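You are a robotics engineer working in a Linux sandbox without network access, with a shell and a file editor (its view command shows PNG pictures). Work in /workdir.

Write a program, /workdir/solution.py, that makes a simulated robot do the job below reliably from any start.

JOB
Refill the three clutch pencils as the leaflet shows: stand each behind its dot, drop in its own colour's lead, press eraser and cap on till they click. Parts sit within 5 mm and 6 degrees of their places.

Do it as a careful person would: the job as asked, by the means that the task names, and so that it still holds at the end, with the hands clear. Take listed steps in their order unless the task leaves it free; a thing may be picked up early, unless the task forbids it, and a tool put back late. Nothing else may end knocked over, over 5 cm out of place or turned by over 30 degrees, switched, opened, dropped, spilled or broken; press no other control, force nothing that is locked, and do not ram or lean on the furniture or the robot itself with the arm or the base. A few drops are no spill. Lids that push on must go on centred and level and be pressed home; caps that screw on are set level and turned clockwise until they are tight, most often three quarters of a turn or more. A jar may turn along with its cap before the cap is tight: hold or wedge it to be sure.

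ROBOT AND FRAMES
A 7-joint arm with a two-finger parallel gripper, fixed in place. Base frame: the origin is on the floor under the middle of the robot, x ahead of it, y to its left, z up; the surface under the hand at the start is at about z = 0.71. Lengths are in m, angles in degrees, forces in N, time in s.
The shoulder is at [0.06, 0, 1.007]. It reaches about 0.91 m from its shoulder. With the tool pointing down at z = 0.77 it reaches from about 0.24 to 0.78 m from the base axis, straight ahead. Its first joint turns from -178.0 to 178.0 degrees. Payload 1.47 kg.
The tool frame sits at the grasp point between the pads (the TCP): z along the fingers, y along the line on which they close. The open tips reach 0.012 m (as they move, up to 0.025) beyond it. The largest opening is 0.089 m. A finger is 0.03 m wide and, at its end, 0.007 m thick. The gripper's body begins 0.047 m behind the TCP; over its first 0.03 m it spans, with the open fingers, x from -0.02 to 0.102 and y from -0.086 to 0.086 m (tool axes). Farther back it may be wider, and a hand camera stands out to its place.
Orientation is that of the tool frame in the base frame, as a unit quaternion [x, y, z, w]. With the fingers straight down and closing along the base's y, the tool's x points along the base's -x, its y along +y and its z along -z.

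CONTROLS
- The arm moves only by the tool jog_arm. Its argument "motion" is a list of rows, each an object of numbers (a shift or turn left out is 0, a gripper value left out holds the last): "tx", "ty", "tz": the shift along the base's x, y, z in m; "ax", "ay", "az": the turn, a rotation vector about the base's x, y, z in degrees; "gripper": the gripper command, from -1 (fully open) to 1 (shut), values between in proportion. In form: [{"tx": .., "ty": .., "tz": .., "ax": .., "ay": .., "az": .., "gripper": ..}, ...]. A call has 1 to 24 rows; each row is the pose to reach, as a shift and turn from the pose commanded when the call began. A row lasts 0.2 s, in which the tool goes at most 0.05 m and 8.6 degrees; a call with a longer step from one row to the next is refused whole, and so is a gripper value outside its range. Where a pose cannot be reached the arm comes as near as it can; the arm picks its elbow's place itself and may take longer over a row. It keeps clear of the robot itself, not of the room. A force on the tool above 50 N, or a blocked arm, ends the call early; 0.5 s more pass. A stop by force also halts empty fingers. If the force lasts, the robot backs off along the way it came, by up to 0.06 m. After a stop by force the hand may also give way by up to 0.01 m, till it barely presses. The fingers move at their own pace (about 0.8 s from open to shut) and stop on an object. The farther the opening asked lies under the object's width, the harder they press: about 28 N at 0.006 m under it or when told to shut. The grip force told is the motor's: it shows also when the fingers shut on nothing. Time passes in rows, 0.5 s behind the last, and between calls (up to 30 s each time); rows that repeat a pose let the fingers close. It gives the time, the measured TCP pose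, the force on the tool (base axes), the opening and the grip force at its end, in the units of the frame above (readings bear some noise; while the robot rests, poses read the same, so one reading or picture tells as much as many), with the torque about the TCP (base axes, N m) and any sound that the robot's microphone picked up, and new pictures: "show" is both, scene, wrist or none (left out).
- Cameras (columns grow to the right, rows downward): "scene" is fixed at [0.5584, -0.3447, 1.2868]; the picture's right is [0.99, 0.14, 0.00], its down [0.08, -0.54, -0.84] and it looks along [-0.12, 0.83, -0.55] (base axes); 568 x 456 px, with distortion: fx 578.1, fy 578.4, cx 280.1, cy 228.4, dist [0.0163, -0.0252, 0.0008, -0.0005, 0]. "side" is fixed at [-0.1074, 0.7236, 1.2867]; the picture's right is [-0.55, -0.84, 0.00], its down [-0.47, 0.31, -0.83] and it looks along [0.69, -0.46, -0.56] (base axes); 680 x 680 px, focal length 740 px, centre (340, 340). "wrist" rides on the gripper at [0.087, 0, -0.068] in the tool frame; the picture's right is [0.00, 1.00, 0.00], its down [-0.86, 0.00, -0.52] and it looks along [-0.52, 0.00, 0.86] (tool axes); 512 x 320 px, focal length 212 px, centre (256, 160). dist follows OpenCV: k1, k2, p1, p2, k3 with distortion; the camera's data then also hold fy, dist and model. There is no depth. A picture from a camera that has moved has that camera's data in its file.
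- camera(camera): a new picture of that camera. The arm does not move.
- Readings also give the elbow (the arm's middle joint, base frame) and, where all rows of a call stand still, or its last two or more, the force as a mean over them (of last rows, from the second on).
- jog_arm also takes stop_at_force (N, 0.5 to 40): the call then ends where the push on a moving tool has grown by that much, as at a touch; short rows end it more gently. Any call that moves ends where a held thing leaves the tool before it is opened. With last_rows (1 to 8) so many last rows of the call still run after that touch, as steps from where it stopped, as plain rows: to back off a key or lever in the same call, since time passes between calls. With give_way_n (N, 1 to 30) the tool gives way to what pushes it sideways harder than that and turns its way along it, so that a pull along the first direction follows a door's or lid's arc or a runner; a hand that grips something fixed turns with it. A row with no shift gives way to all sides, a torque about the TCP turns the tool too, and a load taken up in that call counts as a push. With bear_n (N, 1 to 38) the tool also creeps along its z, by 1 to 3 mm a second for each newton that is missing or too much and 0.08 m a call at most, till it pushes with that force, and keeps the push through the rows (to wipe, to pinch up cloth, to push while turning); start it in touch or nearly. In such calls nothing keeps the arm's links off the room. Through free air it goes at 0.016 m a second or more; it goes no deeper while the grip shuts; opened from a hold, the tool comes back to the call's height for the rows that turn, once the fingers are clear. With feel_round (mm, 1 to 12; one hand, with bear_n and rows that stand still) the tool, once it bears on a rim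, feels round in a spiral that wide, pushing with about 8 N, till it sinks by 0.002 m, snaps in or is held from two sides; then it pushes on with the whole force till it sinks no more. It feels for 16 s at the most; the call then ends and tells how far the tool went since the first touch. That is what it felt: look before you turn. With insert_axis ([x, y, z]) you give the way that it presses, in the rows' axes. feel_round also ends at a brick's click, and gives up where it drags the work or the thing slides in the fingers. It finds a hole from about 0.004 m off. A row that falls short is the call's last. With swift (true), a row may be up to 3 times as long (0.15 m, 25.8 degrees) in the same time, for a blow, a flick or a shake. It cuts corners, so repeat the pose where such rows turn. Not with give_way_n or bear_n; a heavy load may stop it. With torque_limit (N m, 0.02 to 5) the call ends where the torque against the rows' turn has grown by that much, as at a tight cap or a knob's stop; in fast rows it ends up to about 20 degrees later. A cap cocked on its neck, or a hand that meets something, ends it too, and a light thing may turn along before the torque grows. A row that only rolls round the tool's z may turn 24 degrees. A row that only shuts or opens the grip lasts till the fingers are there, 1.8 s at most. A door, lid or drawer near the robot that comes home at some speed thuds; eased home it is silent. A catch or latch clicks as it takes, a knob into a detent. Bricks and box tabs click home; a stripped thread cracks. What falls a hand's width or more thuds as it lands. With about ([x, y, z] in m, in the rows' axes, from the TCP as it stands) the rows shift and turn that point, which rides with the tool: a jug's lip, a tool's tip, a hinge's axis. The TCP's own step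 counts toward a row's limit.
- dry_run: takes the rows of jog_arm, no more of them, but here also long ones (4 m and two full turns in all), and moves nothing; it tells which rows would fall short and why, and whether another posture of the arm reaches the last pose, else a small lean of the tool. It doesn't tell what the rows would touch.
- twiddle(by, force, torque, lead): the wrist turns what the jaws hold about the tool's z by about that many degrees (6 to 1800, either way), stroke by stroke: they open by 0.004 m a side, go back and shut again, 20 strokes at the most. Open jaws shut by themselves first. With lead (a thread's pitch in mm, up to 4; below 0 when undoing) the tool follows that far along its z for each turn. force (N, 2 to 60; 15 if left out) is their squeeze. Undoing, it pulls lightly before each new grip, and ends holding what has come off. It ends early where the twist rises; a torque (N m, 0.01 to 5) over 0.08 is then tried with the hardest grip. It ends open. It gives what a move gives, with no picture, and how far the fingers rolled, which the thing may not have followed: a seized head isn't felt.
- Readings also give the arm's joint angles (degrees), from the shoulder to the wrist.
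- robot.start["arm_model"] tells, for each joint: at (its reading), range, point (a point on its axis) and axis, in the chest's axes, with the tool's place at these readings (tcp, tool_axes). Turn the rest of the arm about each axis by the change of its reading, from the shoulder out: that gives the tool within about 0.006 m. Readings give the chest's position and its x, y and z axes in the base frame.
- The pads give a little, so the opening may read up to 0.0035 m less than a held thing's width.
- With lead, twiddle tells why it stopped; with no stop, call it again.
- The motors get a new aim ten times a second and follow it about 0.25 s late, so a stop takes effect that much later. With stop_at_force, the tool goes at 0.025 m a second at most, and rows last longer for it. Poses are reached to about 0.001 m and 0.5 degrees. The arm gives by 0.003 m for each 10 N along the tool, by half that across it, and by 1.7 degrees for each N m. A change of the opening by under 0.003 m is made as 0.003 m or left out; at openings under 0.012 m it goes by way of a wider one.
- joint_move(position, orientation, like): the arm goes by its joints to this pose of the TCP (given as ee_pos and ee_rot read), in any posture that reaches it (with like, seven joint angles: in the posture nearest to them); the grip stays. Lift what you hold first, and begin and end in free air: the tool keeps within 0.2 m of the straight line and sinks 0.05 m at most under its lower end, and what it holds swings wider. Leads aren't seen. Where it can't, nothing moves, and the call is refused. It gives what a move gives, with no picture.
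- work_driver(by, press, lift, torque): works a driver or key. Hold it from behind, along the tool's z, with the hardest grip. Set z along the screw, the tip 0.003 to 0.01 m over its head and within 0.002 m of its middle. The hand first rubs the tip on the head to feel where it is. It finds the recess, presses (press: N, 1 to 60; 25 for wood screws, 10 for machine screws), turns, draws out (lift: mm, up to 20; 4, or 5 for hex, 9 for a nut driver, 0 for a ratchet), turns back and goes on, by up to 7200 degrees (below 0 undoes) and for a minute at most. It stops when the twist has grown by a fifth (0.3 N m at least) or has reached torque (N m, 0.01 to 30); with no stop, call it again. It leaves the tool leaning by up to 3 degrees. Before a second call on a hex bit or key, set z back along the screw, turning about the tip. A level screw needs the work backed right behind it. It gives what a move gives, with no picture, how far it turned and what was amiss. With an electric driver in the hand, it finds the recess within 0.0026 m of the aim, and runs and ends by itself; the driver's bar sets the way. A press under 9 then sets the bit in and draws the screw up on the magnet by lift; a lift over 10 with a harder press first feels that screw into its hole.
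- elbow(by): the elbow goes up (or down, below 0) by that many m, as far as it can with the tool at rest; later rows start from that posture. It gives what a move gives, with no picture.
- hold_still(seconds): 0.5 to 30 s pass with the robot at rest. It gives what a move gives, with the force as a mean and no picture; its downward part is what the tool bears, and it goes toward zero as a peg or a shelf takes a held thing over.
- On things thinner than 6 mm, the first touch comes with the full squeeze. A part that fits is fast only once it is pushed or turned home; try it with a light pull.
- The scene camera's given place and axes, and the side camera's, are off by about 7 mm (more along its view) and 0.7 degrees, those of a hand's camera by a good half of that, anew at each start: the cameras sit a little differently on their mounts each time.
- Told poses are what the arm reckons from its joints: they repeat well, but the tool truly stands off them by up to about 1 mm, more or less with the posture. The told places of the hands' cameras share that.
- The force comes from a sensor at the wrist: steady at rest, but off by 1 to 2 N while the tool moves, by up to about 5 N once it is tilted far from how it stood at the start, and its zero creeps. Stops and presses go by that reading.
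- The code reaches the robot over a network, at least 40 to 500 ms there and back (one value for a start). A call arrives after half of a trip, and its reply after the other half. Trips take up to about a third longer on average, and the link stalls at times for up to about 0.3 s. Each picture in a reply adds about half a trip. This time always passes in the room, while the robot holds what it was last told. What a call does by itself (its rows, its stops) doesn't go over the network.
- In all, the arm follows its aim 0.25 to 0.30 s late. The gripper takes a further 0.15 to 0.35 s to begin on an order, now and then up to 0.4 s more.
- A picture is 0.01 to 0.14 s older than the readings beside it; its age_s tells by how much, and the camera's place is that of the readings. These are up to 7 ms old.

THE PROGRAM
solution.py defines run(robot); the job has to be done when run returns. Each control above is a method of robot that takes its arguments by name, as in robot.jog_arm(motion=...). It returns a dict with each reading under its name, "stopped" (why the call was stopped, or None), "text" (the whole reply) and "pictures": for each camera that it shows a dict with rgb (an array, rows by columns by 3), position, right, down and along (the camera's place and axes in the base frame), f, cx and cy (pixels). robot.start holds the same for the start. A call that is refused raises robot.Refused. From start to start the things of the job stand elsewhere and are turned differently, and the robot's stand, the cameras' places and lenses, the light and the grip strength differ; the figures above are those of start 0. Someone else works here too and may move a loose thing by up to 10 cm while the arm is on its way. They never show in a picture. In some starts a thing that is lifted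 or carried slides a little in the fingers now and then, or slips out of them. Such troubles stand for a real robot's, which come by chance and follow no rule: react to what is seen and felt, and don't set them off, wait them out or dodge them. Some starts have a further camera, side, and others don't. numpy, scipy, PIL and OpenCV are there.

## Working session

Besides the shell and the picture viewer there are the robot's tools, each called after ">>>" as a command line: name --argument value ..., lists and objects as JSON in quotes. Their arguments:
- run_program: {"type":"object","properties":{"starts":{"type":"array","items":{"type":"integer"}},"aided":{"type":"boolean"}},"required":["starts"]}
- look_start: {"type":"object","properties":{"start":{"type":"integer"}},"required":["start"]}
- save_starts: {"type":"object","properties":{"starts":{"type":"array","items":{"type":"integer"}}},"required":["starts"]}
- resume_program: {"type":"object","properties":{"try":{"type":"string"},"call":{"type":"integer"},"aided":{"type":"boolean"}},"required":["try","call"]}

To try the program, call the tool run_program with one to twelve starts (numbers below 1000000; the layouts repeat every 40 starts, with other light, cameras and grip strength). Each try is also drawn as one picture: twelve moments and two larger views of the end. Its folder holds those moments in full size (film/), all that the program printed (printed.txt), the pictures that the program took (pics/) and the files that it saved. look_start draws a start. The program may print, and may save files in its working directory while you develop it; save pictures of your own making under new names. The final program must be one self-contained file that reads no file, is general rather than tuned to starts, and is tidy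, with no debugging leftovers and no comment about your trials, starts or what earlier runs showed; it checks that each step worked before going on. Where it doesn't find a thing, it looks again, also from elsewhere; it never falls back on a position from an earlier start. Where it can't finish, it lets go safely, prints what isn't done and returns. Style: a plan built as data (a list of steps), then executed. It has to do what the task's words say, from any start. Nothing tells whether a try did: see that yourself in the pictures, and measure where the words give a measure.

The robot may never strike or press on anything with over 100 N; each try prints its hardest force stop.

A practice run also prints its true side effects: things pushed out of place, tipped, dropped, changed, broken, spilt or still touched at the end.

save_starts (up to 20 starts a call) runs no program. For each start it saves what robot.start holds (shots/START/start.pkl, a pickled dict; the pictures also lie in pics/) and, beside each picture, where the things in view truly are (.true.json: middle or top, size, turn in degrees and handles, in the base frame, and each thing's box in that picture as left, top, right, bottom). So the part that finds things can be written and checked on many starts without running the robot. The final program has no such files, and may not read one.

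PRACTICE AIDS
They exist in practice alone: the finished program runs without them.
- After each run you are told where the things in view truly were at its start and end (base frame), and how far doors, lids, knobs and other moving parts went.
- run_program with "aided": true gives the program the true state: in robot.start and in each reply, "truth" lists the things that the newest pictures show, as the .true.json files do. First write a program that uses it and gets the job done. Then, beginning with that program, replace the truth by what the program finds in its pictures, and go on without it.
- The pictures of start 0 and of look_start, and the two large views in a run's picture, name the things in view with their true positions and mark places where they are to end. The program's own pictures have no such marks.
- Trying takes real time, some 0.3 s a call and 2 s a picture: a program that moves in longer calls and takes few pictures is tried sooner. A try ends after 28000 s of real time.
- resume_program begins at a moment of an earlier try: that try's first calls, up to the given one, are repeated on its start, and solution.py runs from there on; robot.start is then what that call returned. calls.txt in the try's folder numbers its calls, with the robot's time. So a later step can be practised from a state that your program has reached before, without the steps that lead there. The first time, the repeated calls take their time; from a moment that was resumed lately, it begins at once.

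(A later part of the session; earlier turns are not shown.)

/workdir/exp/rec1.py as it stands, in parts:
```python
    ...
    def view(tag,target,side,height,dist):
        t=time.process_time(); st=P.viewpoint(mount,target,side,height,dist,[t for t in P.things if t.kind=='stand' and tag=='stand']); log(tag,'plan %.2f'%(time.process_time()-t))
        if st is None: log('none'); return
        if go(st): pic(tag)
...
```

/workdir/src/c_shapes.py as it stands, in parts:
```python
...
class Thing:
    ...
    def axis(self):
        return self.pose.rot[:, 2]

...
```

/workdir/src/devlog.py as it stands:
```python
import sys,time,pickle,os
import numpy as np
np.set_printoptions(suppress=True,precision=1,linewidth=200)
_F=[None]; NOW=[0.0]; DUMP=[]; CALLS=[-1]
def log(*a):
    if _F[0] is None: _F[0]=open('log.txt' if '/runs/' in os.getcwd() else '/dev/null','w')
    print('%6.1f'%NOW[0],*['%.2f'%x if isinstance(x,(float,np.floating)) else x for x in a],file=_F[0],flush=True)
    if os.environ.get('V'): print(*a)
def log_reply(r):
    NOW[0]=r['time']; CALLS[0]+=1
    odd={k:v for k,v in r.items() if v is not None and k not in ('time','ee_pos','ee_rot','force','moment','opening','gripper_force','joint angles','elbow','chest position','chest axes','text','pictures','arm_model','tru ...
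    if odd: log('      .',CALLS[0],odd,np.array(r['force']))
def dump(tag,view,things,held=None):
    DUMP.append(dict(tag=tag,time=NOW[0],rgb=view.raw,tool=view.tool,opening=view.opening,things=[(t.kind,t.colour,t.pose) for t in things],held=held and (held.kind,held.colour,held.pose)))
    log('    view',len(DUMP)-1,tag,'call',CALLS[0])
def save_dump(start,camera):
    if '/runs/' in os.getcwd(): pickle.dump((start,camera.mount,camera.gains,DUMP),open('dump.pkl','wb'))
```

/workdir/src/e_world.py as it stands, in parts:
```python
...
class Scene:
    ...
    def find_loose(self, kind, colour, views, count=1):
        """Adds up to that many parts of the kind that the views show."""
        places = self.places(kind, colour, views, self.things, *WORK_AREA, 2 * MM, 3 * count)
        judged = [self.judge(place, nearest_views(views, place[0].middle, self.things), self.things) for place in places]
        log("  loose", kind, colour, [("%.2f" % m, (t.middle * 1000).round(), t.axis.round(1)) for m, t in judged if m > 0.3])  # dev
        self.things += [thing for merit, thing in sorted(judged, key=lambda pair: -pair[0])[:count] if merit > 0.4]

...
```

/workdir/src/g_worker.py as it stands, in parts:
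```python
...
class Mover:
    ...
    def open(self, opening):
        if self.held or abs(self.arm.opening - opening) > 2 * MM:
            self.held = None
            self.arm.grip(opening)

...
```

```bash
cd /workdir; python3 - <<'E'
p='src/devlog.py'; s=open(p).read()
s=s.replace("tool=view.tool,","tool=T(view.tool),").replace("t.colour,t.pose)","t.colour,T(t.pose))").replace("held.colour,held.pose)","held.colour,T(held.pose))").replace("(start,camera.mount,","(start,T(camera.mount),")
s+="def T(p): return (p.pos,p.rot)\n"
open(p,'w').write(s)
E
grep -v "^ *[0-9.]* *view" runs/019_start80/log.txt | cut -c1-220
```

```text
   0.0 STEP find the things cpu 0
   5.1       . 2 {'mean force': [-0.19, -0.31, 0.17], "joints allow a turn about the tool's z of": [210.0, -220.0]} [-0.1 -0.3  0.2]
   7.9       . 4 {'mean force': [-0.26, -1.36, -0.31], "joints allow a turn about the tool's z of": [210.0, -220.0]} [-0.2 -1.3 -0.4]
  11.1       . 6 {'mean force': [-0.18, 0.72, 0.25], "joints allow a turn about the tool's z of": [200.0, -220.0]} [-0.2  0.8  0.2]
  17.7       . 8 {"joints allow a turn about the tool's z of": [60.0, -320.0]} [-0.2  0.2  0.3]
  18.6       . 9 {'mean force': [-0.01, 0.0, 0.07], "joints allow a turn about the tool's z of": [60.0, -320.0]} [0. 0. 0.]
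  19.7       . 10 {"joints allow a turn about the tool's z of": [60.0, -320.0]} [-0.3 -0.1 -0.2]
  26.6       . 12 {"joints allow a turn about the tool's z of": [320.0, -80.0]} [0.  0.4 0.4]
  27.5       . 13 {'mean force': [0.26, 0.65, 0.09], "joints allow a turn about the tool's z of": [320.0, -80.0]} [0.3 0.6 0.2]
  28.6       . 14 {"joints allow a turn about the tool's z of": [320.0, -80.0]} [-0.1  0.6  0.2]
  31.8       . 16 {"joints allow a turn about the tool's z of": [220.0, -140.0]} [0.1 0.  0. ]
  32.8       . 17 {'mean force': [0.04, 0.04, 0.14], "joints allow a turn about the tool's z of": [220.0, -140.0]} [0.  0.  0.2]
  33.9       . 18 {"joints allow a turn about the tool's z of": [220.0, -140.0]} [ 0.  -0.2 -0.2]
  38.9       . 20 {"joints allow a turn about the tool's z of": [330.0, -40.0]} [-0.1 -1.1 -0.8]
  39.9       . 21 {'mean force': [-0.16, -1.29, -0.64], "joints allow a turn about the tool's z of": [330.0, -40.0]} [-0.2 -1.4 -0.6]
  41.2       . 22 {"joints allow a turn about the tool's z of": [330.0, -80.0]} [-0.2 -1.3 -1.2]
  46.7       . 24 {"joints allow a turn about the tool's z of": [140.0, -250.0]} [0.1 0.1 0.2]
  47.7       . 25 {'mean force': [0.01, 0.0, 0.12], "joints allow a turn about the tool's z of": [140.0, -250.0]} [ 0.  -0.1  0.1]
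  48.8       . 26 {"joints allow a turn about the tool's z of": [140.0, -250.0]} [-0.1 -0.1 -0.2]
  51.7       . 28 {"joints allow a turn about the tool's z of": [90.0, -310.0]} [-0.1 -1.  -0.3]
  52.7       . 29 {'mean force': [0.02, -0.94, -0.38], "joints allow a turn about the tool's z of": [90.0, -310.0]} [ 0.1 -0.8 -0.3]
  52.7 calibrated 0.17 [-2.4 -0.2  4.7] [459.7 354.1 709.8]
  54.8       . 30 {"joints allow a turn about the tool's z of": [90.0, -260.0]} [-0.1 -0.9 -0.7]
  60.3       . 32 {'mean force': [-0.02, -0.03, -0.09], "joints allow a turn about the tool's z of": [300.0, -80.0]} [0.1 0.  0. ]
  63.2       . 34 {"joints allow a turn about the tool's z of": [240.0, -120.0]} [-0.1 -0.6  0.1]
  64.1       . 35 {'mean force': [0.03, -0.44, 0.04], "joints allow a turn about the tool's z of": [240.0, -120.0]} [ 0.1 -0.4  0.1]
  65.3       . 36 {"joints allow a turn about the tool's z of": [240.0, -120.0]} [ 0.1 -0.4  0.4]
  70.5       . 38 {'mean force': [-0.16, -0.02, -0.01], "joints allow a turn about the tool's z of": [70.0, -310.0]} [-0.2 -0.1  0.1]
  70.5   loose pencil pink [('0.79', array([324., 514., 738.]), array([-0.6,  0.8, -0. ]))]
  70.5   loose pencil blue [('0.80', array([362., 543., 738.]), array([-0.6,  0.8, -0. ]))]
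  70.5   loose pencil green [('0.76', array([287., 483., 738.]), array([-0.6,  0.8, -0. ]))]
  70.5   loose cap pink [('0.85', array([653., 137., 735.]), array([-0.,  0.,  1.]))]
  70.5   loose cap blue [('0.80', array([619., 150., 728.]), array([ 0.6, -0.8,  0. ]))]
  70.5   loose cap green [('0.86', array([571., 203., 728.]), array([-0.4,  0.9, -0. ]))]
  70.5   loose eraser None [('0.72', array([653., 204., 724.]), array([-0., -0.,  1.])), ('0.73', array([653., 311., 714.]), array([-0.5,  0.9, -0. ])), ('0.68', array([612., 353., 714.]), array([ 0.4,  0.9, -0. ])), ('0
  70.5 STEP stand the middle pencil behind its dot cpu 12
  70.5   grasp the blue pencil fitting lean -62 29.00 [ 74.  51.  -4.  51. -22.  94. 124.]
  83.5       . 40 {'mean force': [-0.06, 1.46, 0.37], "joints allow a turn about the tool's z of": [60.0, -310.0]} [-0.1  1.4  0.3]
  89.5       . 41 {"joints allow a turn about the tool's z of": [50.0, -320.0]} [-0.2  1.4  0.7]
  90.4       . 42 {'mean force': [-0.18, 1.24, 0.66], "joints allow a turn about the tool's z of": [50.0, -320.0]} [-0.1  1.2  0.6]
  90.4   last look 0.81 0.83 [-0.3 -0.1  0.1] 0.23
  92.0       . 43 {'mean force': [-0.23, 1.29, 0.48], "joints allow a turn about the tool's z of": [50.0, -320.0]} [-0.2  1.2  0.4]
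  93.3       . 44 {"joints allow a turn about the tool's z of": [50.0, -320.0]} [-0.3  1.5  0.3]
  95.2       . 45 {"joints allow a turn about the tool's z of": [50.0, -320.0]} [-0.2  1.1  0.3]
  97.0       . 46 {"joints allow a turn about the tool's z of": [60.0, -320.0]} [-0.2  1.3  0.3]
  98.6       . 47 {'mean force': [-0.27, 1.34, 0.49], "joints allow a turn about the tool's z of": [60.0, -320.0]} [-0.3  1.3  0.7]
  98.6   gripped the blue pencil 14.00 [-0.2 -0.4  0.5]
 100.1       . 48 {"joints allow a turn about the tool's z of": [50.0, -320.0]} [-0.1  1.4 -0.1]
 102.0       . 49 {"joints allow a turn about the tool's z of": [60.0, -310.0]} [-0.2  1.4  0.3]
 102.0   setting [ 62.  55.  -1.  50. -44. 120. -50.] side 105
 102.0 refused it found no way there; nothing moved [ 73.7  50.5  -4.1  52.9 -21.7  93.  124.1] [ 62.4  54.6  -1.1  50.4 -43.5 119.8 -50. ]
 112.8       . 52 {"joints allow a turn about the tool's z of": [230.0, -130.0]} [-0.5  2.3 -0.6]
 113.7       . 53 {'mean force': [-0.61, 2.45, -0.49], "joints allow a turn about the tool's z of": [230.0, -130.0]} [-0.7  2.3 -0.5]
 116.4       . 54 {"joints allow a turn about the tool's z of": [260.0, -140.0]} [-0.7  2.9 -0.7]
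 117.3       . 55 {'mean force': [-0.58, 2.57, -0.6], "joints allow a turn about the tool's z of": [260.0, -140.0]} [-0.6  2.7 -0.6]
 117.3   in hand 0.54 tip [-0.3 -0.1  0.2] lean -0.10 hover 12.00
 119.2       . 56 {"joints allow a turn about the tool's z of": [250.0, -140.0]} [-0.6  2.5 -0.5]
 120.4       . 57 {"joints allow a turn about the tool's z of": [250.0, -140.0]} [-0.4  2.6 -0.5]
 126.0       . 58 {"joints allow a turn about the tool's z of": [250.0, -140.0]} [-0.6  2.2 -0.5]
 127.1       . 59 {"joints allow a turn about the tool's z of": [250.0, -140.0]} [-0.5  2.2 -0.5]
 127.1   tap 0 0 depth 16.50 off [-0.4  0.2]
 129.5       . 60 {"joints allow a turn about the tool's z of": [250.0, -140.0]} [-0.2  4.7 -0.3]
 131.7       . 61 {'stopped': "stopped in row 8: the force on the tool changed by as much as was asked; the commanded pose now lies on the row's line, as far along as the tool got", "joints allow a turn about the tool's 
 131.7   released at depth 43.81
 133.1       . 62 {'mean force': [-0.53, 2.88, -0.22], "joints allow a turn about the tool's z of": [240.0, -140.0]} [-0.5  2.6 -0.1]
 134.7       . 63 {"joints allow a turn about the tool's z of": [250.0, -140.0]} [-0.4  2.3 -0.3]
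 136.4       . 64 {"joints allow a turn about the tool's z of": [260.0, -130.0]} [-0.1  2.7 -0.3]
 140.7       . 66 {'mean force': [0.09, 0.67, 0.43], "joints allow a turn about the tool's z of": [270.0, -70.0]} [0.  0.6 0.4]
 141.7       . 67 {'mean force': [0.06, 0.71, 0.42], "joints allow a turn about the tool's z of": [270.0, -70.0]} [0.1 0.6 0.5]
 147.4       . 69 {'mean force': [0.1, -1.63, -0.36], "joints allow a turn about the tool's z of": [80.0, -260.0]} [ 0.1 -1.7 -0.4]
 147.4   in place? the blue pencil 0.72 0.80 [ 0.3 -0.3  0.3]
 147.4 STEP stand the left pencil behind its dot cpu 13
 147.4   grasp the pink pencil fitting lean -55 29.00 [ 78.  44.  -4.  65. -26.  94. 130.]
 151.8       . 71 {'mean force': [-0.01, 1.69, 0.3], "joints allow a turn about the tool's z of": [50.0, -320.0]} [-0.1  1.7  0.4]
 157.7       . 72 {"joints allow a turn about the tool's z of": [70.0, -320.0]} [0.1 1.7 0.3]
 158.7       . 73 {'mean force': [0.01, 1.59, 0.29], "joints allow a turn about the tool's z of": [70.0, -320.0]} [0.  1.6 0.4]
 158.7   last look 0.77 0.81 [-0.1 -0.2  0.1] 0.53
 160.2       . 74 {'mean force': [0.04, 1.61, 0.28], "joints allow a turn about the tool's z of": [70.0, -320.0]} [0.  1.8 0.2]
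 161.6       . 75 {"joints allow a turn about the tool's z of": [70.0, -320.0]} [-0.1  1.7  0.3]
 163.6       . 76 {"joints allow a turn about the tool's z of": [70.0, -320.0]} [-0.2  1.9  0.4]
 165.3       . 77 {"joints allow a turn about the tool's z of": [70.0, -320.0]} [0.  1.8 0.5]
 166.7       . 78 {'mean force': [-0.01, 1.93, 0.45], "joints allow a turn about the tool's z of": [70.0, -320.0]} [-0.1  1.9  0.5]
 166.7   gripped the pink pencil 14.50 [ 0.4  0.  -0.5]
 168.2       . 79 {"joints allow a turn about the tool's z of": [70.0, -320.0]} [ 0.   1.7 -0.1]
 170.1       . 80 {"joints allow a turn about the tool's z of": [50.0, -320.0]} [-0.4  1.9  0.4]
 170.1   setting [ 69.  42.  -4.  68. -41. 104. -52.] side 120
 180.4       . 82 {"joints allow a turn about the tool's z of": [260.0, -130.0]} [-0.5  2.4  0. ]
 181.4       . 83 {'mean force': [-0.48, 2.37, -0.15], "joints allow a turn about the tool's z of": [260.0, -130.0]} [-0.6  2.2 -0.1]
 184.0       . 84 {"joints allow a turn about the tool's z of": [270.0, -140.0]} [-0.3  2.2 -0.3]
 185.0       . 85 {'mean force': [-0.16, 2.21, -0.15], "joints allow a turn about the tool's z of": [270.0, -140.0]} [-0.1  2.1 -0.2]
 185.0   in hand 0.61 tip [-3.1  0.2  0.8] lean -2.12 hover 12.00
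 186.8       . 86 {"joints allow a turn about the tool's z of": [270.0, -140.0]} [-0.6  2.4 -0.2]
 188.0       . 87 {"joints allow a turn about the tool's z of": [270.0, -140.0]} [-0.4  2.5 -0.1]
 192.8       . 88 {'stopped': "stopped in row 20: the force on the tool changed by as much as was asked; the commanded pose now lies on the row's line, as far along as the tool got", "joints allow a turn about the tool's
 192.8   tap 0 0 depth 9.16 off [-0.4  1.1]
 194.6       . 89 {"joints allow a turn about the tool's z of": [270.0, -140.0]} [-0.5  2.3 -0.3]
 195.8       . 90 {"joints allow a turn about the tool's z of": [260.0, -140.0]} [-0.3  2.4 -0.1]
 201.3       . 91 {"joints allow a turn about the tool's z of": [260.0, -140.0]} [ 0.1  2.6 -0.2]
 202.5       . 92 {"joints allow a turn about the tool's z of": [260.0, -140.0]} [-0.1  2.6 -0.3]
 202.5   tap 1 0 depth 16.73 off [ 0.1 -0.1]
 204.8       . 93 {"joints allow a turn about the tool's z of": [260.0, -140.0]} [ 1.  -0.2  1.5]
 206.3       . 94 {'stopped': "stopped in row 4: the force on the tool changed by as much as was asked; the commanded pose now lies on the row's line, as far along as the tool got", "joints allow a turn about the tool's 
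 206.3   released at depth 40.08
 207.7       . 95 {'mean force': [-0.18, 1.85, 0.28], "joints allow a turn about the tool's z of": [260.0, -140.0]} [-0.4  2.5  0.2]
 209.3       . 96 {"joints allow a turn about the tool's z of": [260.0, -140.0]} [-0.4  2.5 -0.1]
 210.8       . 97 {"joints allow a turn about the tool's z of": [270.0, -130.0]} [-0.3  2.6 -0.3]
 214.8       . 99 {'mean force': [0.03, 0.88, 0.46], "joints allow a turn about the tool's z of": [270.0, -70.0]} [0.1 0.8 0.6]
 215.7       . 100 {'mean force': [0.0, 0.83, 0.5], "joints allow a turn about the tool's z of": [270.0, -70.0]} [-0.1  0.7  0.6]
 221.5       . 102 {'mean force': [0.05, -1.61, -0.56], "joints allow a turn about the tool's z of": [80.0, -260.0]} [ 0.  -1.7 -0.6]
 221.5   in place? the pink pencil 0.68 0.82 [ 0.6 -0.2  0.2]
 221.5 STEP stand the right pencil behind its dot cpu 14
 221.5   grasp the green pencil fitting lean -54 29.00 [ 83.  35.  -6.  80. -25.  90. 134.]
 226.2       . 104 {'mean force': [-0.13, 1.71, 0.21], "joints allow a turn about the tool's z of": [50.0, -320.0]} [-0.2  1.8  0.3]
 232.1       . 105 {"joints allow a turn about the tool's z of": [50.0, -330.0]} [-0.2  1.7  0.4]
 233.0       . 106 {'mean force': [-0.21, 1.9, 0.31], "joints allow a turn about the tool's z of": [50.0, -330.0]} [-0.2  1.8  0.4]
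 233.0   last look 0.82 0.84 [-0.1 -0.  -0. ] 0.20
 234.6       . 107 {'mean force': [-0.18, 1.92, 0.34], "joints allow a turn about the tool's z of": [50.0, -330.0]} [-0.2  1.9  0.3]
 235.9       . 108 {"joints allow a turn about the tool's z of": [50.0, -330.0]} [0.  1.7 0.7]
 238.2       . 109 {"joints allow a turn about the tool's z of": [50.0, -330.0]} [-0.4  1.8  0. ]
 239.8       . 110 {"joints allow a turn about the tool's z of": [50.0, -330.0]} [-0.1  1.7  0.4]
 241.3       . 111 {'mean force': [-0.2, 1.75, 0.45], "joints allow a turn about the tool's z of": [50.0, -330.0]} [-0.1  1.8  0.4]
 241.3   gripped the green pencil 13.50 [-0.1  0.8 -0.1]
 242.9       . 112 {"joints allow a turn about the tool's z of": [50.0, -330.0]} [-0.3  1.7  0.3]
 244.6       . 113 {"joints allow a turn about the tool's z of": [50.0, -320.0]} [ 0.1  1.8 -0.4]
 244.6   setting [ 14.  11.   0. 116.  60.  70.  58.] side -75
 253.0       . 115 {"joints allow a turn about the tool's z of": [130.0, -220.0]} [-0.5 -2.5 -1.3]
 253.9       . 116 {'mean force': [-0.37, -2.56, -1.35], "joints allow a turn about the tool's z of": [130.0, -220.0]} [-0.3 -2.6 -1.3]
 256.6       . 117 {"joints allow a turn about the tool's z of": [130.0, -300.0]} [-0.4 -2.8 -1.5]
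 257.5       . 118 {'mean force': [-0.44, -2.68, -1.43], "joints allow a turn about the tool's z of": [130.0, -300.0]} [-0.4 -2.8 -1.4]
 257.5   in hand 0.67 tip [-2.6  0.5  1. ] lean -1.99 hover 12.00
 259.4       . 119 {"joints allow a turn about the tool's z of": [130.0, -220.0]} [-0.3 -2.6 -1.3]
 260.5       . 120 {"joints allow a turn about the tool's z of": [130.0, -220.0]} [-0.5 -2.6 -1.2]
 266.1       . 121 {"joints allow a turn about the tool's z of": [130.0, -220.0]} [-0.4 -3.  -1.2]
 267.7       . 122 {'stopped': "stopped in row 3: the force on the tool changed by as much as was asked; the commanded pose now lies on the row's line, as far along as the tool got", "joints allow a turn about the tool's
 267.7   tap 0 0 depth 16.37 off [ 0.3 -0.9]
 270.1       . 123 {"joints allow a turn about the tool's z of": [140.0, -300.0]} [-1.3 -6.   0. ]
 272.4       . 124 {'stopped': "stopped in row 8: the force on the tool changed by as much as was asked; the commanded pose now lies on the row's line, as far along as the tool got", "joints allow a turn about the tool's
 272.4   released at depth 43.50
 273.7       . 125 {'mean force': [-0.7, -3.68, -0.8], "joints allow a turn about the tool's z of": [140.0, -300.0]} [-0.4 -2.6 -1.2]
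 275.3       . 126 {"joints allow a turn about the tool's z of": [130.0, -220.0]} [-0.3 -2.6 -1. ]
 276.9       . 127 {"joints allow a turn about the tool's z of": [120.0, -230.0]} [-0.1 -2.5 -0.8]
 276.9 refused it found no way there; nothing moved [ 12.1  13.8   2.1 116.6  62.4  69.2  54.4] [ 17.5   1.1  29.7 125.  -38.8  48.4 -88. ]
 283.8       . 130 {'mean force': [0.1, 1.06, 0.72], "joints allow a turn about the tool's z of": [260.0, -80.0]} [0.  1.2 0.7]
 284.7       . 131 {'mean force': [0.09, 1.09, 0.7], "joints allow a turn about the tool's z of": [260.0, -80.0]} [0.  1.2 0.6]
< truncated lines 146-501 >
...ed': "stopped in row 4: the force on the tool changed by as much as was asked; the commanded pose now lies on the row's line, as far along as the tool got", "joints allow a turn about the tool's
 920.3       . 425 {'stopped': "stopped in row 3: the force on the tool changed by as much as was asked; the commanded pose now lies on the row's line, as far along as the tool got", "joints allow a turn about the tool's
 920.3   tap 0 0 depth -11.11 off [-0.5  0.6]
 921.4       . 426 {"joints allow a turn about the tool's z of": [120.0, -300.0]} [-0.1 -1.7  9. ]
 922.7       . 427 {'stopped': "stopped in row 2: the force on the tool changed by as much as was asked; the commanded pose now lies on the row's line, as far along as the tool got", "joints allow a turn about the tool's
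 923.9       . 428 {'stopped': "stopped in row 2: the force on the tool changed by as much as was asked; the commanded pose now lies on the row's line, as far along as the tool got", "joints allow a turn about the tool's
 923.9   tap 1 0 depth -10.88 off [-0.5  3.7]
 925.1       . 429 {"joints allow a turn about the tool's z of": [120.0, -300.0]} [-0.7 -2.4  9.1]
 926.4       . 430 {'stopped': "stopped in row 2: the force on the tool changed by as much as was asked; the commanded pose now lies on the row's line, as far along as the tool got", "joints allow a turn about the tool's
 927.8       . 431 {'stopped': "stopped in row 3: the force on the tool changed by as much as was asked; the commanded pose now lies on the row's line, as far along as the tool got", "joints allow a turn about the tool's
 927.8   tap -1 0 depth -10.85 off [3.  2.8]
 928.9       . 432 {"joints allow a turn about the tool's z of": [120.0, -300.0]} [-1.8 -2.6  7.8]
 930.1       . 433 {"joints allow a turn about the tool's z of": [120.0, -300.0]} [-0.6 -1.7 -0.8]
 932.0       . 434 {"joints allow a turn about the tool's z of": [130.0, -290.0]} [-0.7 -1.8 -0.6]
 932.0   tap 0 1 depth 6.53 off [ 0.3 -0.2]
 934.8       . 435 {'stopped': "stopped in row 10: the force on the tool changed by as much as was asked; the commanded pose now lies on the row's line, as far along as the tool got", "joints allow a turn about the tool'
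 934.8   press 5 [478.  336.2 857.1]
 937.2       . 436 {'stopped': "stopped in row 8: the force on the tool changed by as much as was asked; the commanded pose now lies on the row's line, as far along as the tool got", "joints allow a turn about the tool's
 937.2   press 10 [477.2 337.4 855.6]
 938.5       . 437 {'mean force': [-0.64, -1.24, -0.55], "joints allow a turn about the tool's z of": [130.0, -290.0]} [-0.2 -1.7 -0.7]
 938.5 STEP press the cap onto the left pencil cpu 31
 940.1       . 438 {"joints allow a turn about the tool's z of": [120.0, -300.0]} [-0.2 -1.8 -0.8]
 941.2       . 439 {"joints allow a turn about the tool's z of": [120.0, -300.0]} [ 0.1 -1.5 -1.2]
 946.8       . 441 {'mean force': [0.15, 1.38, 0.54], "joints allow a turn about the tool's z of": [290.0, -110.0]} [0.  1.4 0.5]
 951.1       . 442 {"joints allow a turn about the tool's z of": [280.0, -110.0]} [0.2 1.5 0.7]
 952.1       . 443 {'mean force': [0.13, 1.39, 0.73], "joints allow a turn about the tool's z of": [280.0, -110.0]} [0.1 1.5 0.7]
 953.8       . 444 {"joints allow a turn about the tool's z of": [290.0, -110.0]} [0.2 1.4 0.4]
 955.0       . 445 {"joints allow a turn about the tool's z of": [290.0, -110.0]} [-0.2  1.5 -0.1]
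 963.4       . 447 {"joints allow a turn about the tool's z of": [110.0, -290.0]} [0.3 0.  0.3]
 964.3       . 448 {'mean force': [0.23, 0.08, 0.25], "joints allow a turn about the tool's z of": [110.0, -290.0]} [0.1 0.  0.2]
 964.3   examine the pink cap 0.87 [653.9 136.9 734.7] yaw -136 z 1.00 rw 0.40
 964.3   grasp the pink cap fitting lean 15 28.02 [ 13.  18.   1. 106.  -6.  41.  18.]
 966.3       . 449 {"joints allow a turn about the tool's z of": [110.0, -290.0]} [0.2 0.  0. ]
 967.8       . 450 {"joints allow a turn about the tool's z of": [100.0, -290.0]} [0.5 0.4 0.9]
 971.6       . 452 {'mean force': [0.03, 1.21, 0.88], "joints allow a turn about the tool's z of": [190.0, -220.0]} [0.1 1.3 0.9]
 977.8       . 453 {"joints allow a turn about the tool's z of": [200.0, -230.0]} [0.3 1.1 1. ]
 978.7       . 454 {'mean force': [0.22, 1.05, 1.02], "joints allow a turn about the tool's z of": [200.0, -230.0]} [0.2 1.1 0.9]
 978.7   last look 0.84 0.83 [-0.  -0.3 -0.1] 0.00
 980.2       . 455 {'mean force': [0.2, 1.04, 1.03], "joints allow a turn about the tool's z of": [200.0, -230.0]} [0.3 1.2 1.2]
 981.6       . 456 {"joints allow a turn about the tool's z of": [200.0, -230.0]} [0.1 0.9 0.9]
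 983.7       . 457 {"joints allow a turn about the tool's z of": [200.0, -230.0]} [0.1 1.1 0.9]
 985.3       . 458 {"joints allow a turn about the tool's z of": [200.0, -230.0]} [0.2 0.9 0.8]
 986.8       . 459 {'mean force': [0.22, 1.02, 0.79], "joints allow a turn about the tool's z of": [200.0, -230.0]} [0.1 1.  0.7]
 986.8   gripped the pink cap 13.20 [0.4 0.7 0.4]
 988.4       . 460 {"joints allow a turn about the tool's z of": [200.0, -230.0]} [0.2 1.2 0.8]
 990.3       . 461 {"joints allow a turn about the tool's z of": [190.0, -220.0]} [0.3 1.  0.9]
 990.3   setting [ 49.  11.   2. 115. -17.  46.  62.] side 0
 992.4       . 462 {'stopped': 'the held thing left the tool; the commanded pose is now the measured one', 'heard': 'thud, thud'} [0.3 1.2 0.9]
 992.4 TROUBLE the pink cap slipped out of the fingers
 992.4 STEP press the cap onto the left pencil cpu 32
 992.4   search cap pink 0
 996.7       . 464 {'mean force': [-0.29, 2.8, 0.66], "joints allow a turn about the tool's z of": [40.0, -310.0]} [-0.2  2.7  0.7]
 999.2       . 465 {"joints allow a turn about the tool's z of": [40.0, -310.0]} [-0.4  2.9  1. ]
1000.2       . 466 {'mean force': [-0.22, 2.92, 0.93], "joints allow a turn about the tool's z of": [40.0, -310.0]} [-0.2  2.9  1.1]
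1002.0       . 467 {"joints allow a turn about the tool's z of": [40.0, -310.0]} [-0.2  3.   0.7]
1003.2       . 468 {"joints allow a turn about the tool's z of": [40.0, -310.0]} [-0.2  3.1  0.8]
1011.4       . 471 {'mean force': [0.18, 0.35, 0.19], "joints allow a turn about the tool's z of": [330.0, -40.0]} [0.2 0.4 0.2]
1017.9       . 473 {'mean force': [0.04, 0.65, 0.54], "joints allow a turn about the tool's z of": [100.0, -290.0]} [0.  0.6 0.5]
1017.9   loose cap pink [('0.86', array([362., 279., 717.]), array([-0., -1., -0.])), ('0.32', array([422., 381., 773.]), array([-0.6,  0.8,  0. ]))]
1027.0       . 475 {"joints allow a turn about the tool's z of": [40.0, -360.0]} [-0.1  0.3  1. ]
1027.9       . 476 {'mean force': [0.16, 0.49, 0.68], "joints allow a turn about the tool's z of": [40.0, -360.0]} [0.2 0.6 0.6]
1029.6       . 477 {"joints allow a turn about the tool's z of": [30.0, -320.0]} [0.3 0.8 0.6]
1031.3       . 478 {"joints allow a turn about the tool's z of": [30.0, -310.0]} [0.3 0.8 0.5]
1040.7       . 480 {"joints allow a turn about the tool's z of": [200.0, -160.0]} [0.2 1.4 0.9]
1041.6       . 481 {'mean force': [0.13, 1.18, 0.77], "joints allow a turn about the tool's z of": [200.0, -160.0]} [0.2 1.3 0.8]
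1041.6   examine the pink cap 0.86 [361.5 279.3 716.6] yaw -92 z 0.00 rw 0.50
1041.6   grasp the pink cap fitting lean -72 28.00 [ 29. -16.   7. 146.  25.  41. -70.]
1044.0       . 482 {"joints allow a turn about the tool's z of": [200.0, -150.0]} [0.1 1.1 0.5]
1045.4       . 483 {"joints allow a turn about the tool's z of": [200.0, -140.0]} [0.4 1.1 0.8]
1048.7       . 485 {'mean force': [0.2, -0.08, 0.52], "joints allow a turn about the tool's z of": [260.0, -110.0]} [ 0.3 -0.2  0.5]
1055.3       . 486 {"joints allow a turn about the tool's z of": [270.0, -170.0]} [0.5 0.2 0.5]
1056.3       . 487 {'mean force': [0.48, 0.04, 0.65], "joints allow a turn about the tool's z of": [270.0, -170.0]} [0.5 0.1 0.7]
1056.3   last look 0.66 0.80 [ 0.3 -0.3 -0.2] 0.59
1057.8       . 488 {'mean force': [0.49, 0.08, 0.66], "joints allow a turn about the tool's z of": [270.0, -170.0]} [0.6 0.  0.6]
1059.1       . 489 {"joints allow a turn about the tool's z of": [280.0, -170.0]} [ 0.3 -0.3  0.5]
1061.3       . 490 {"joints allow a turn about the tool's z of": [280.0, -170.0]} [ 0.5 -0.1  0.5]
1063.3       . 491 {'stopped': "stopped in row 6: the force on the tool changed by as much as was asked; the commanded pose now lies on the row's line, as far along as the tool got", "joints allow a turn about the tool's
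1063.3   touch 0.44 [-0.4 -0.4  0.1]
1064.7       . 492 {'mean force': [0.1, -0.36, 1.62], "joints allow a turn about the tool's z of": [280.0, -170.0]} [-0.1 -0.2  2.3]
1064.7   gripped the pink cap 13.50 [-0.5 -0.5  0.5]
1066.2       . 493 {"joints allow a turn about the tool's z of": [270.0, -170.0]} [ 0.4 -0.1  0.4]
1068.2       . 494 {"joints allow a turn about the tool's z of": [260.0, -110.0]} [0.4 0.  0. ]
1068.2   setting [ 72.  54.  -3.  57. -53. 117. -54.] side 120
1075.3       . 496 {"joints allow a turn about the tool's z of": [240.0, -120.0]} [-0.3  3.6  0.7]
1076.2       . 497 {'mean force': [-0.41, 3.78, 0.5], "joints allow a turn about the tool's z of": [240.0, -120.0]} [-0.5  3.8  0.6]
1078.9       . 498 {"joints allow a turn about the tool's z of": [270.0, -130.0]} [-0.4  3.9  0.2]
1079.8       . 499 {'mean force': [-0.34, 3.79, 0.36], "joints allow a turn about the tool's z of": [270.0, -130.0]} [-0.3  3.7  0.3]
1079.8   in hand 0.59 tip [4.2 0.5 0.4] lean 5.30 hover 12.00
1079.8   pencil 0.69 moved [-0.1 -1.3 -0.1] top [ 0.3 -1.5 82. ]
1081.7       . 500 {"joints allow a turn about the tool's z of": [260.0, -130.0]} [-0.4  3.7  0.2]
1082.9       . 501 {"joints allow a turn about the tool's z of": [260.0, -130.0]} [-0.1  3.7  0.4]
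1086.0       . 502 {"joints allow a turn about the tool's z of": [260.0, -130.0]} [-0.1  3.6  0.6]
1086.0   tap 0 0 depth 6.29 off [ 0.5 -0.4]
1089.0       . 503 {'stopped': "stopped in row 11: the force on the tool changed by as much as was asked; the commanded pose now lies on the row's line, as far along as the tool got", "joints allow a turn about the tool'
1089.0   press 5 [428.3 418.2 864.9]
1091.8       . 504 {'stopped': "stopped in row 10: the force on the tool changed by as much as was asked; the commanded pose now lies on the row's line, as far along as the tool got", "joints allow a turn about the tool'
1091.8   press 10 [428.6 418.8 863.5]
1093.1       . 505 {'mean force': [-0.05, 3.53, 0.85], "joints allow a turn about the tool's z of": [260.0, -130.0]} [-0.4  3.6  0.5]
1093.1 STEP press the cap onto the right pencil cpu 35
1094.7       . 506 {"joints allow a turn about the tool's z of": [270.0, -130.0]} [-0.4  3.5  0.3]
1096.1       . 507 {"joints allow a turn about the tool's z of": [240.0, -120.0]} [-0.4  3.6  0.1]
1099.7       . 509 {'mean force': [0.25, 1.43, 0.45], "joints allow a turn about the tool's z of": [230.0, -130.0]} [0.3 1.3 0.4]
1104.4       . 510 {"joints allow a turn about the tool's z of": [260.0, -140.0]} [0.2 1.4 0.7]
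1105.4       . 511 {'mean force': [0.14, 1.27, 0.69], "joints allow a turn about the tool's z of": [260.0, -140.0]} [0.1 1.2 0.7]
1107.1       . 512 {"joints allow a turn about the tool's z of": [270.0, -140.0]} [-0.1  1.   0.4]
1108.5       . 513 {"joints allow a turn about the tool's z of": [230.0, -130.0]} [0.1 1.3 0.4]
1116.3       . 515 {"joints allow a turn about the tool's z of": [120.0, -290.0]} [ 0.3 -0.2  0.4]
1117.3       . 516 {'mean force': [0.26, -0.19, 0.43], "joints allow a turn about the tool's z of": [120.0, -290.0]} [ 0.3 -0.4  0.4]
1117.3   examine the green cap 0.83 [572.1 202.7 728. ] yaw 114 z 0.02 rw 0.03
1117.3   grasp the green cap fitting lean 79 27.95 [ 26.  18.   3. 102. -12.  60. -80.]
1119.5       . 517 {"joints allow a turn about the tool's z of": [120.0, -290.0]} [ 0.1 -0.2 -0.1]
1120.8       . 518 {"joints allow a turn about the tool's z of": [110.0, -290.0]} [ 0.1 -0.5  0.2]
1126.3       . 520 {'mean force': [0.38, 1.14, 0.58], "joints allow a turn about the tool's z of": [300.0, -100.0]} [0.3 1.1 0.4]
1132.4       . 521 {"joints allow a turn about the tool's z of": [300.0, -120.0]} [0.3 1.2 0.8]
1133.4       . 522 {'mean force': [0.29, 1.37, 0.67], "joints allow a turn about the tool's z of": [300.0, -120.0]} [0.3 1.4 0.7]
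1133.4   last look 0.74 0.77 [ 0.6 -0.7 -0.2] 0.89
1134.9       . 523 {'mean force': [0.27, 1.4, 0.64], "joints allow a turn about the tool's z of": [300.0, -120.0]} [0.2 1.4 0.6]
1136.2       . 524 {"joints allow a turn about the tool's z of": [300.0, -120.0]} [0.3 1.5 0.7]
1138.2       . 525 {"joints allow a turn about the tool's z of": [300.0, -120.0]} [0.3 1.2 0.8]
1140.5       . 526 {"joints allow a turn about the tool's z of": [300.0, -120.0]} [0.  1.2 2.7]
1140.5   touch -1.80 [-0.7 -0.4 -2.5]
1142.1       . 527 {'mean force': [0.58, 1.54, 2.75], "joints allow a turn about the tool's z of": [300.0, -120.0]} [0.6 2.  2.4]
1142.1   gripped the green cap 13.50 [-0.7 -0.2 -3. ]
1143.6       . 528 {"joints allow a turn about the tool's z of": [300.0, -120.0]} [0.4 1.2 0.5]
1146.1       . 529 {"joints allow a turn about the tool's z of": [300.0, -100.0]} [0.5 1.5 0.6]
1146.1   setting [  -2.   36.   13.   99.   61.   92. -136.] side 120
1152.5       . 532 {"joints allow a turn about the tool's z of": [310.0, -40.0]} [-0.6 -2.5 -1.3]
1153.5       . 533 {'mean force': [-0.56, -2.49, -1.41], "joints allow a turn about the tool's z of": [310.0, -40.0]} [-0.4 -2.5 -1.5]
1156.1       . 534 {"joints allow a turn about the tool's z of": [320.0, -40.0]} [-0.6 -2.3 -1.3]
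1157.1       . 535 {'mean force': [-0.53, -2.29, -1.56], "joints allow a turn about the tool's z of": [320.0, -40.0]} [-0.6 -2.4 -1.5]
1157.1   in hand 0.49 tip [-0.3  0.2 -2.3] lean -0.86 hover 12.00
1157.1   pencil 0.00 moved [0. 0. 0.] top [-0.6  0.5 81.6]
1158.9       . 536 {"joints allow a turn about the tool's z of": [310.0, -40.0]} [-0.5 -2.4 -1.9]
1160.1       . 537 {"joints allow a turn about the tool's z of": [320.0, -40.0]} [-0.7 -2.4 -1.7]
1163.2       . 538 {"joints allow a turn about the tool's z of": [320.0, -40.0]} [-0.5 -2.5 -1.5]
1163.2   tap 0 0 depth 6.69 off [ 1.  -0.2]
1166.2       . 539 {"joints allow a turn about the tool's z of": [320.0, -40.0]} [-0.6 -2.2  1.2]
1166.2   press 5 [495.9 296.2 873.6]
1168.8       . 540 {'stopped': "stopped in row 9: the force on the tool changed by as much as was asked; the commanded pose now lies on the row's line, as far along as the tool got", "joints allow a turn about the tool's
1168.8   press 10 [495.9 296.6 872. ]
1170.6       . 541 {'mean force': [-0.53, -1.92, -1.4], "joints allow a turn about the tool's z of": [320.0, -40.0]} [-0.5 -2.2 -1.6]
1172.1       . 542 {"joints allow a turn about the tool's z of": [310.0, -40.0]} [-0.6 -2.3 -1.8]
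1173.1       . 543 {"joints allow a turn about the tool's z of": [310.0, -40.0]} [-0.7 -2.2 -1.7]
1173.1 END cpu 36
```

```bash
cd /workdir; python3 - <<'E'
p='src/devlog.py'; s=open(p).read()
a=s.index("    odd="); b=s.index("def dump")
s=s[:a]+'''    odd={k:v for k,v in r.items() if v is not None and k not in ('time','ee_pos','ee_rot','force','moment','opening','gripper_force','joint angles','elbow','chest position','chest axes','text','pictures','arm_model','truth','mean force',"joints allow a turn about the tool's z of")}
    st=odd.pop('stopped',None)
    if st and 'by as much as was asked' not in st: odd['stopped']=st[:70]
    log('      !' if odd else '      .',CALLS[0],odd or '','STOP' if st else '','F',np.array(r['force']),'p',np.array(r['ee_pos'])*1000,'op %.1f'%(r['opening']*1000))
'''+s[b:]
open(p,'w').write(s)
p='src/e_world.py'; s=open(p).read()
s=s.replace('''[("%.2f" % m, (t.middle * 1000).round(), t.axis.round(1)) for m, t in judged if m > 0.3])''','''*["%.2f %s z%.0f" % (m, (t.middle * 1000).round(), t.axis[2]) for m, t in judged if m > 0.3])''')
open(p,'w').write(s)
E
cat > tmp/lg.py <<'E'
import sys,re,glob
a=[x for x in sys.argv[1:] if x[0]!='-']; v='-v' in sys.argv
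d=sorted(glob.glob('/workdir/runs/*_start'+a[0]))[-1] if '_' not in a[0] else '/workdir/runs/'+a[0]
t0,t1=(float(a[1]),float(a[2])) if len(a)>2 else (0,1e9)
for l in open(d+'/log.txt'):
    m=re.match(r' *([\d.]+) (.*)',l)
    if not m or not t0<=float(m[1])<=t1: continue
    b=m[2].strip()
    if b[0]=='.' and 'heard' not in b and not v: continue
    if b.startswith('view') and not v and '-w' not in sys.argv: continue
    b=re.sub(r',? ?"joints allow.*?\]','',b); b=re.sub(r"stopped in row \d+: the force on the tool changed.*got","F",b); b=re.sub(' +',' ',b).replace('the ','')
    print('%.0f'%float(m[1]),b[:150])
E
python3 tmp/lg.py 80 290 925
```

```text
290 in place? green pencil 0.68 0.72 [0. 0.7 0.3]
290 STEP drop lead into middle pencil cpu 15
290 grasp blue lead fitting lean 15 19.81 [ 24. 25. 3. 89. -10. 54. 32.]
302 last look 0.69 0.72 [ 0.5 -0.1 -0. ] -0.00
310 gripped blue lead 5.50 [-0.1 -0.1 0. ]
314 setting [ 40. 5. 6. 115. -15. 51. 54.] side 0
322 in hand 0.89 tip [ 0.8 0.2 -0.6] lean 0.45 hover 12.00
322 pencil 0.40 moved [-1.1 -0. 0.1] top [-0.8 -0.3 82.4]
329 tap 0 0 depth 11.95 off [-0.1 -0.2]
333 released at depth 38.35
336 lead left 0.03
336 STEP drop lead into left pencil cpu 15
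336 grasp pink lead fitting lean 15 20.27 [ 14. 41. -1. 62. 15. 71. -66.]
348 last look 0.89 0.84 [ 0.1 0.4 -0. ] -0.00
356 gripped pink lead 5.50 [-0.1 -0.8 -0.3]
360 setting [ 59. 8. -8. 111. -13. 53. 58.] side 0
370 in hand 0.92 tip [ 0.6 0.2 -0.2] lean 0.36 hover 12.00
370 pencil 0.42 moved [-2.4 0.5 0.2] top [-1.8 0.3 82.4]
377 tap 0 0 depth 12.24 off [0.3 0. ]
381 released at depth 38.04
384 lead left 0.03
384 STEP drop lead into right pencil cpu 16
384 grasp green lead fitting lean 15 19.78 [24. 28. -1. 83. -7. 55. 26.]
395 last look 0.89 0.85 [ 0.6 -0. -0. ] 0.00
403 gripped green lead 5.50 [-0.3 0.7 0.4]
406 setting [ 21. 3. 19. 117. -14. 49. 48.] side 0
416 in hand 0.89 tip [1.3 0.1 0.4] lean 0.74 hover 12.00
416 pencil 0.37 moved [-2.2 -0.1 0.1] top [-2.2 0.6 82.4]
423 tap 0 0 depth 11.99 off [0.2 0.7]
427 released at depth 38.00
431 lead left 0.03
431 STEP press an eraser into middle pencil cpu 16
457 examine eraser 0.74 [652. 310.8 713.8] yaw 115 z 0.01 rw 0.00
457 grasp eraser spare lean -90 21.98 [30. 40. -1. 71. 0. 65. 94.]
473 last look 0.69 0.59 [0.2 2.1 0. ] 9.13
480 touch 0.30 [-0. -0.5 0.5]
481 gripped eraser 8.00 [-0.1 -0.5 0.5]
484 park at [182.5 573.6 736. ]
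529 examine eraser 0.81 [186.6 592. 714.1] yaw -100 z -0.01 rw 0.00
529 grasp eraser fitting lean -46 22.00 [ 75. 14. -4. 132. -37. -13. 30.]
544 last look 0.65 0.72 [ 0.4 0.1 -0. ] -1.27
552 touch 0.26 [0.1 0.3 0.1]
553 gripped eraser 8.00 [0.1 0.3 0. ]
556 setting [ 58. 44. 0. 67. -32. 102. -44.] side 105
568 in hand 0.11 tip [-0. 0.7 -0.2] lean -0.08 hover 12.00
568 pencil 0.67 moved [ 0.8 1.3 -0.1] top [ 0. 1. 82.3]
573 tap 0 0 depth -0.03 off [0.1 0.7]
578 tap 1 0 depth -0.01 off [0.1 0.7]
582 tap -1 0 depth 4.96 off [0.3 0. ]
584 . 268 {'stopped': "F"} [0.1 2.7 1.1]
584 press 5 [457.2 379.6 861.2]
586 STEP press an eraser into left pencil cpu 24
610 examine eraser 0.70 [652.3 204.2 723.2] yaw -74 z 1.00 rw 0.00
610 grasp eraser fitting lean -0 22.05 [ 19. 33. -0. 79. 0. 68. -56.]
629 last look 0.57 0.57 [ 0.4 -0.1 -0. ] 0.00
637 gripped eraser 8.00 [-0.4 0.2 -0. ]
641 setting [ 48. 18. -2. 102. 1. 60. 46.] side 0
650 in hand 0.17 tip [-0.4 0.1 -2.1] lean -0.28 hover 12.00
650 pencil 0.58 moved [ 2.2 -0.5 -0.3] top [ 0.3 -0.2 82.1]
656 tap 0 0 depth 4.87 off [ 0. -0.4]
659 . 302 {'stopped': "F"} [0.2 0.6 1.2]
659 press 5 [440.1 400.1 874.8]
660 STEP press an eraser into right pencil cpu 28
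687 examine eraser 0.77 [611.6 351.5 714.2] yaw 64 z 0.01 rw 0.00
687 grasp eraser spare lean -90 22.00 [ 45. 43. -19. 67. 14. 72. 142.]
702 last look 0.50 0.63 [ 0.2 1.1 -0. ] -0.25
709 touch 0.85 [-0.2 0.7 0.8]
711 gripped eraser 8.00 [-0.2 0.6 0.7]
714 park at [185. 585.2 734.6]
760 examine eraser 0.81 [186.7 590.5 714.3] yaw -101 z 0.01 rw 0.00
760 grasp eraser fitting lean -52 22.00 [ 74. 12. 4. 130. 3. 2. -4.]
774 last look 0.71 0.77 [ 0.4 -0.4 -0. ] -5.10
782 touch 0.28 [-0.1 -0. 0.2]
783 gripped eraser 8.00 [-0.1 -0. 0.2]
787 setting [ 54. 3. -1. 130. -72. 51. -60.] side 165
799 in hand 0.27 tip [-0.1 -0.5 -1.4] lean -0.17 hover 12.00
799 pencil 0.67 moved [ 1.5 -0.1 -0.9] top [-0.6 0.5 81.6]
806 . 363 {, 'heard': 'snap'} [0. 2.4 1.8]
806 tap 0 0 depth 5.55 off [-0.4 1. ]
807 STEP press cap onto middle pencil cpu 30
833 examine blue cap 0.74 [618.8 149.9 727.9] yaw -53 z 0.01 rw 0.09
833 grasp blue cap fitting lean -53 28.00 [ 3. 42. -1. 69. 30. 92. -130.]
848 last look 0.68 0.79 [ 0.6 -0. -0.2] -0.09
855 touch -0.45 [ 0.6 -0.2 -0.7]
857 gripped blue cap 13.20 [ 0.6 -0.4 -0.5]
860 setting [ 65. 36. -4. 81. -41. 94. -50.] side 120
872 in hand 0.38 tip [ 0.1 0. -0.4] lean 0.03 hover 12.00
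872 pencil 0.62 moved [ 0. -0.7 -0.7] top [ 0. 0.3 81.6]
877 tap 0 0 depth -9.69 off [0.5 1.1]
881 tap 1 0 depth -9.65 off [2.7 0.8]
885 tap -1 0 depth -9.61 off [2.4 2.9]
889 tap 0 1 depth -9.66 off [4.1 2. ]
893 tap 0 -1 depth -9.79 off [3. 1.6]
897 tap 2 0 depth -9.61 off [5.7 0.7]
901 tap -2 0 depth -9.63 off [3.3 3.8]
902 setting [ 12. 21. 9. 106. 51. 73. 56.] side -60
915 in hand 0.51 tip [ 1. -0.2 1.1] lean 2.34 hover 20.00
915 pencil 0.70 moved [ 2. -0.4 -0.3] top [ 2. -0.1 81.3]
920 tap 0 0 depth -11.11 off [-0.5 0.6]
924 tap 1 0 depth -10.88 off [-0.5 3.7]
```

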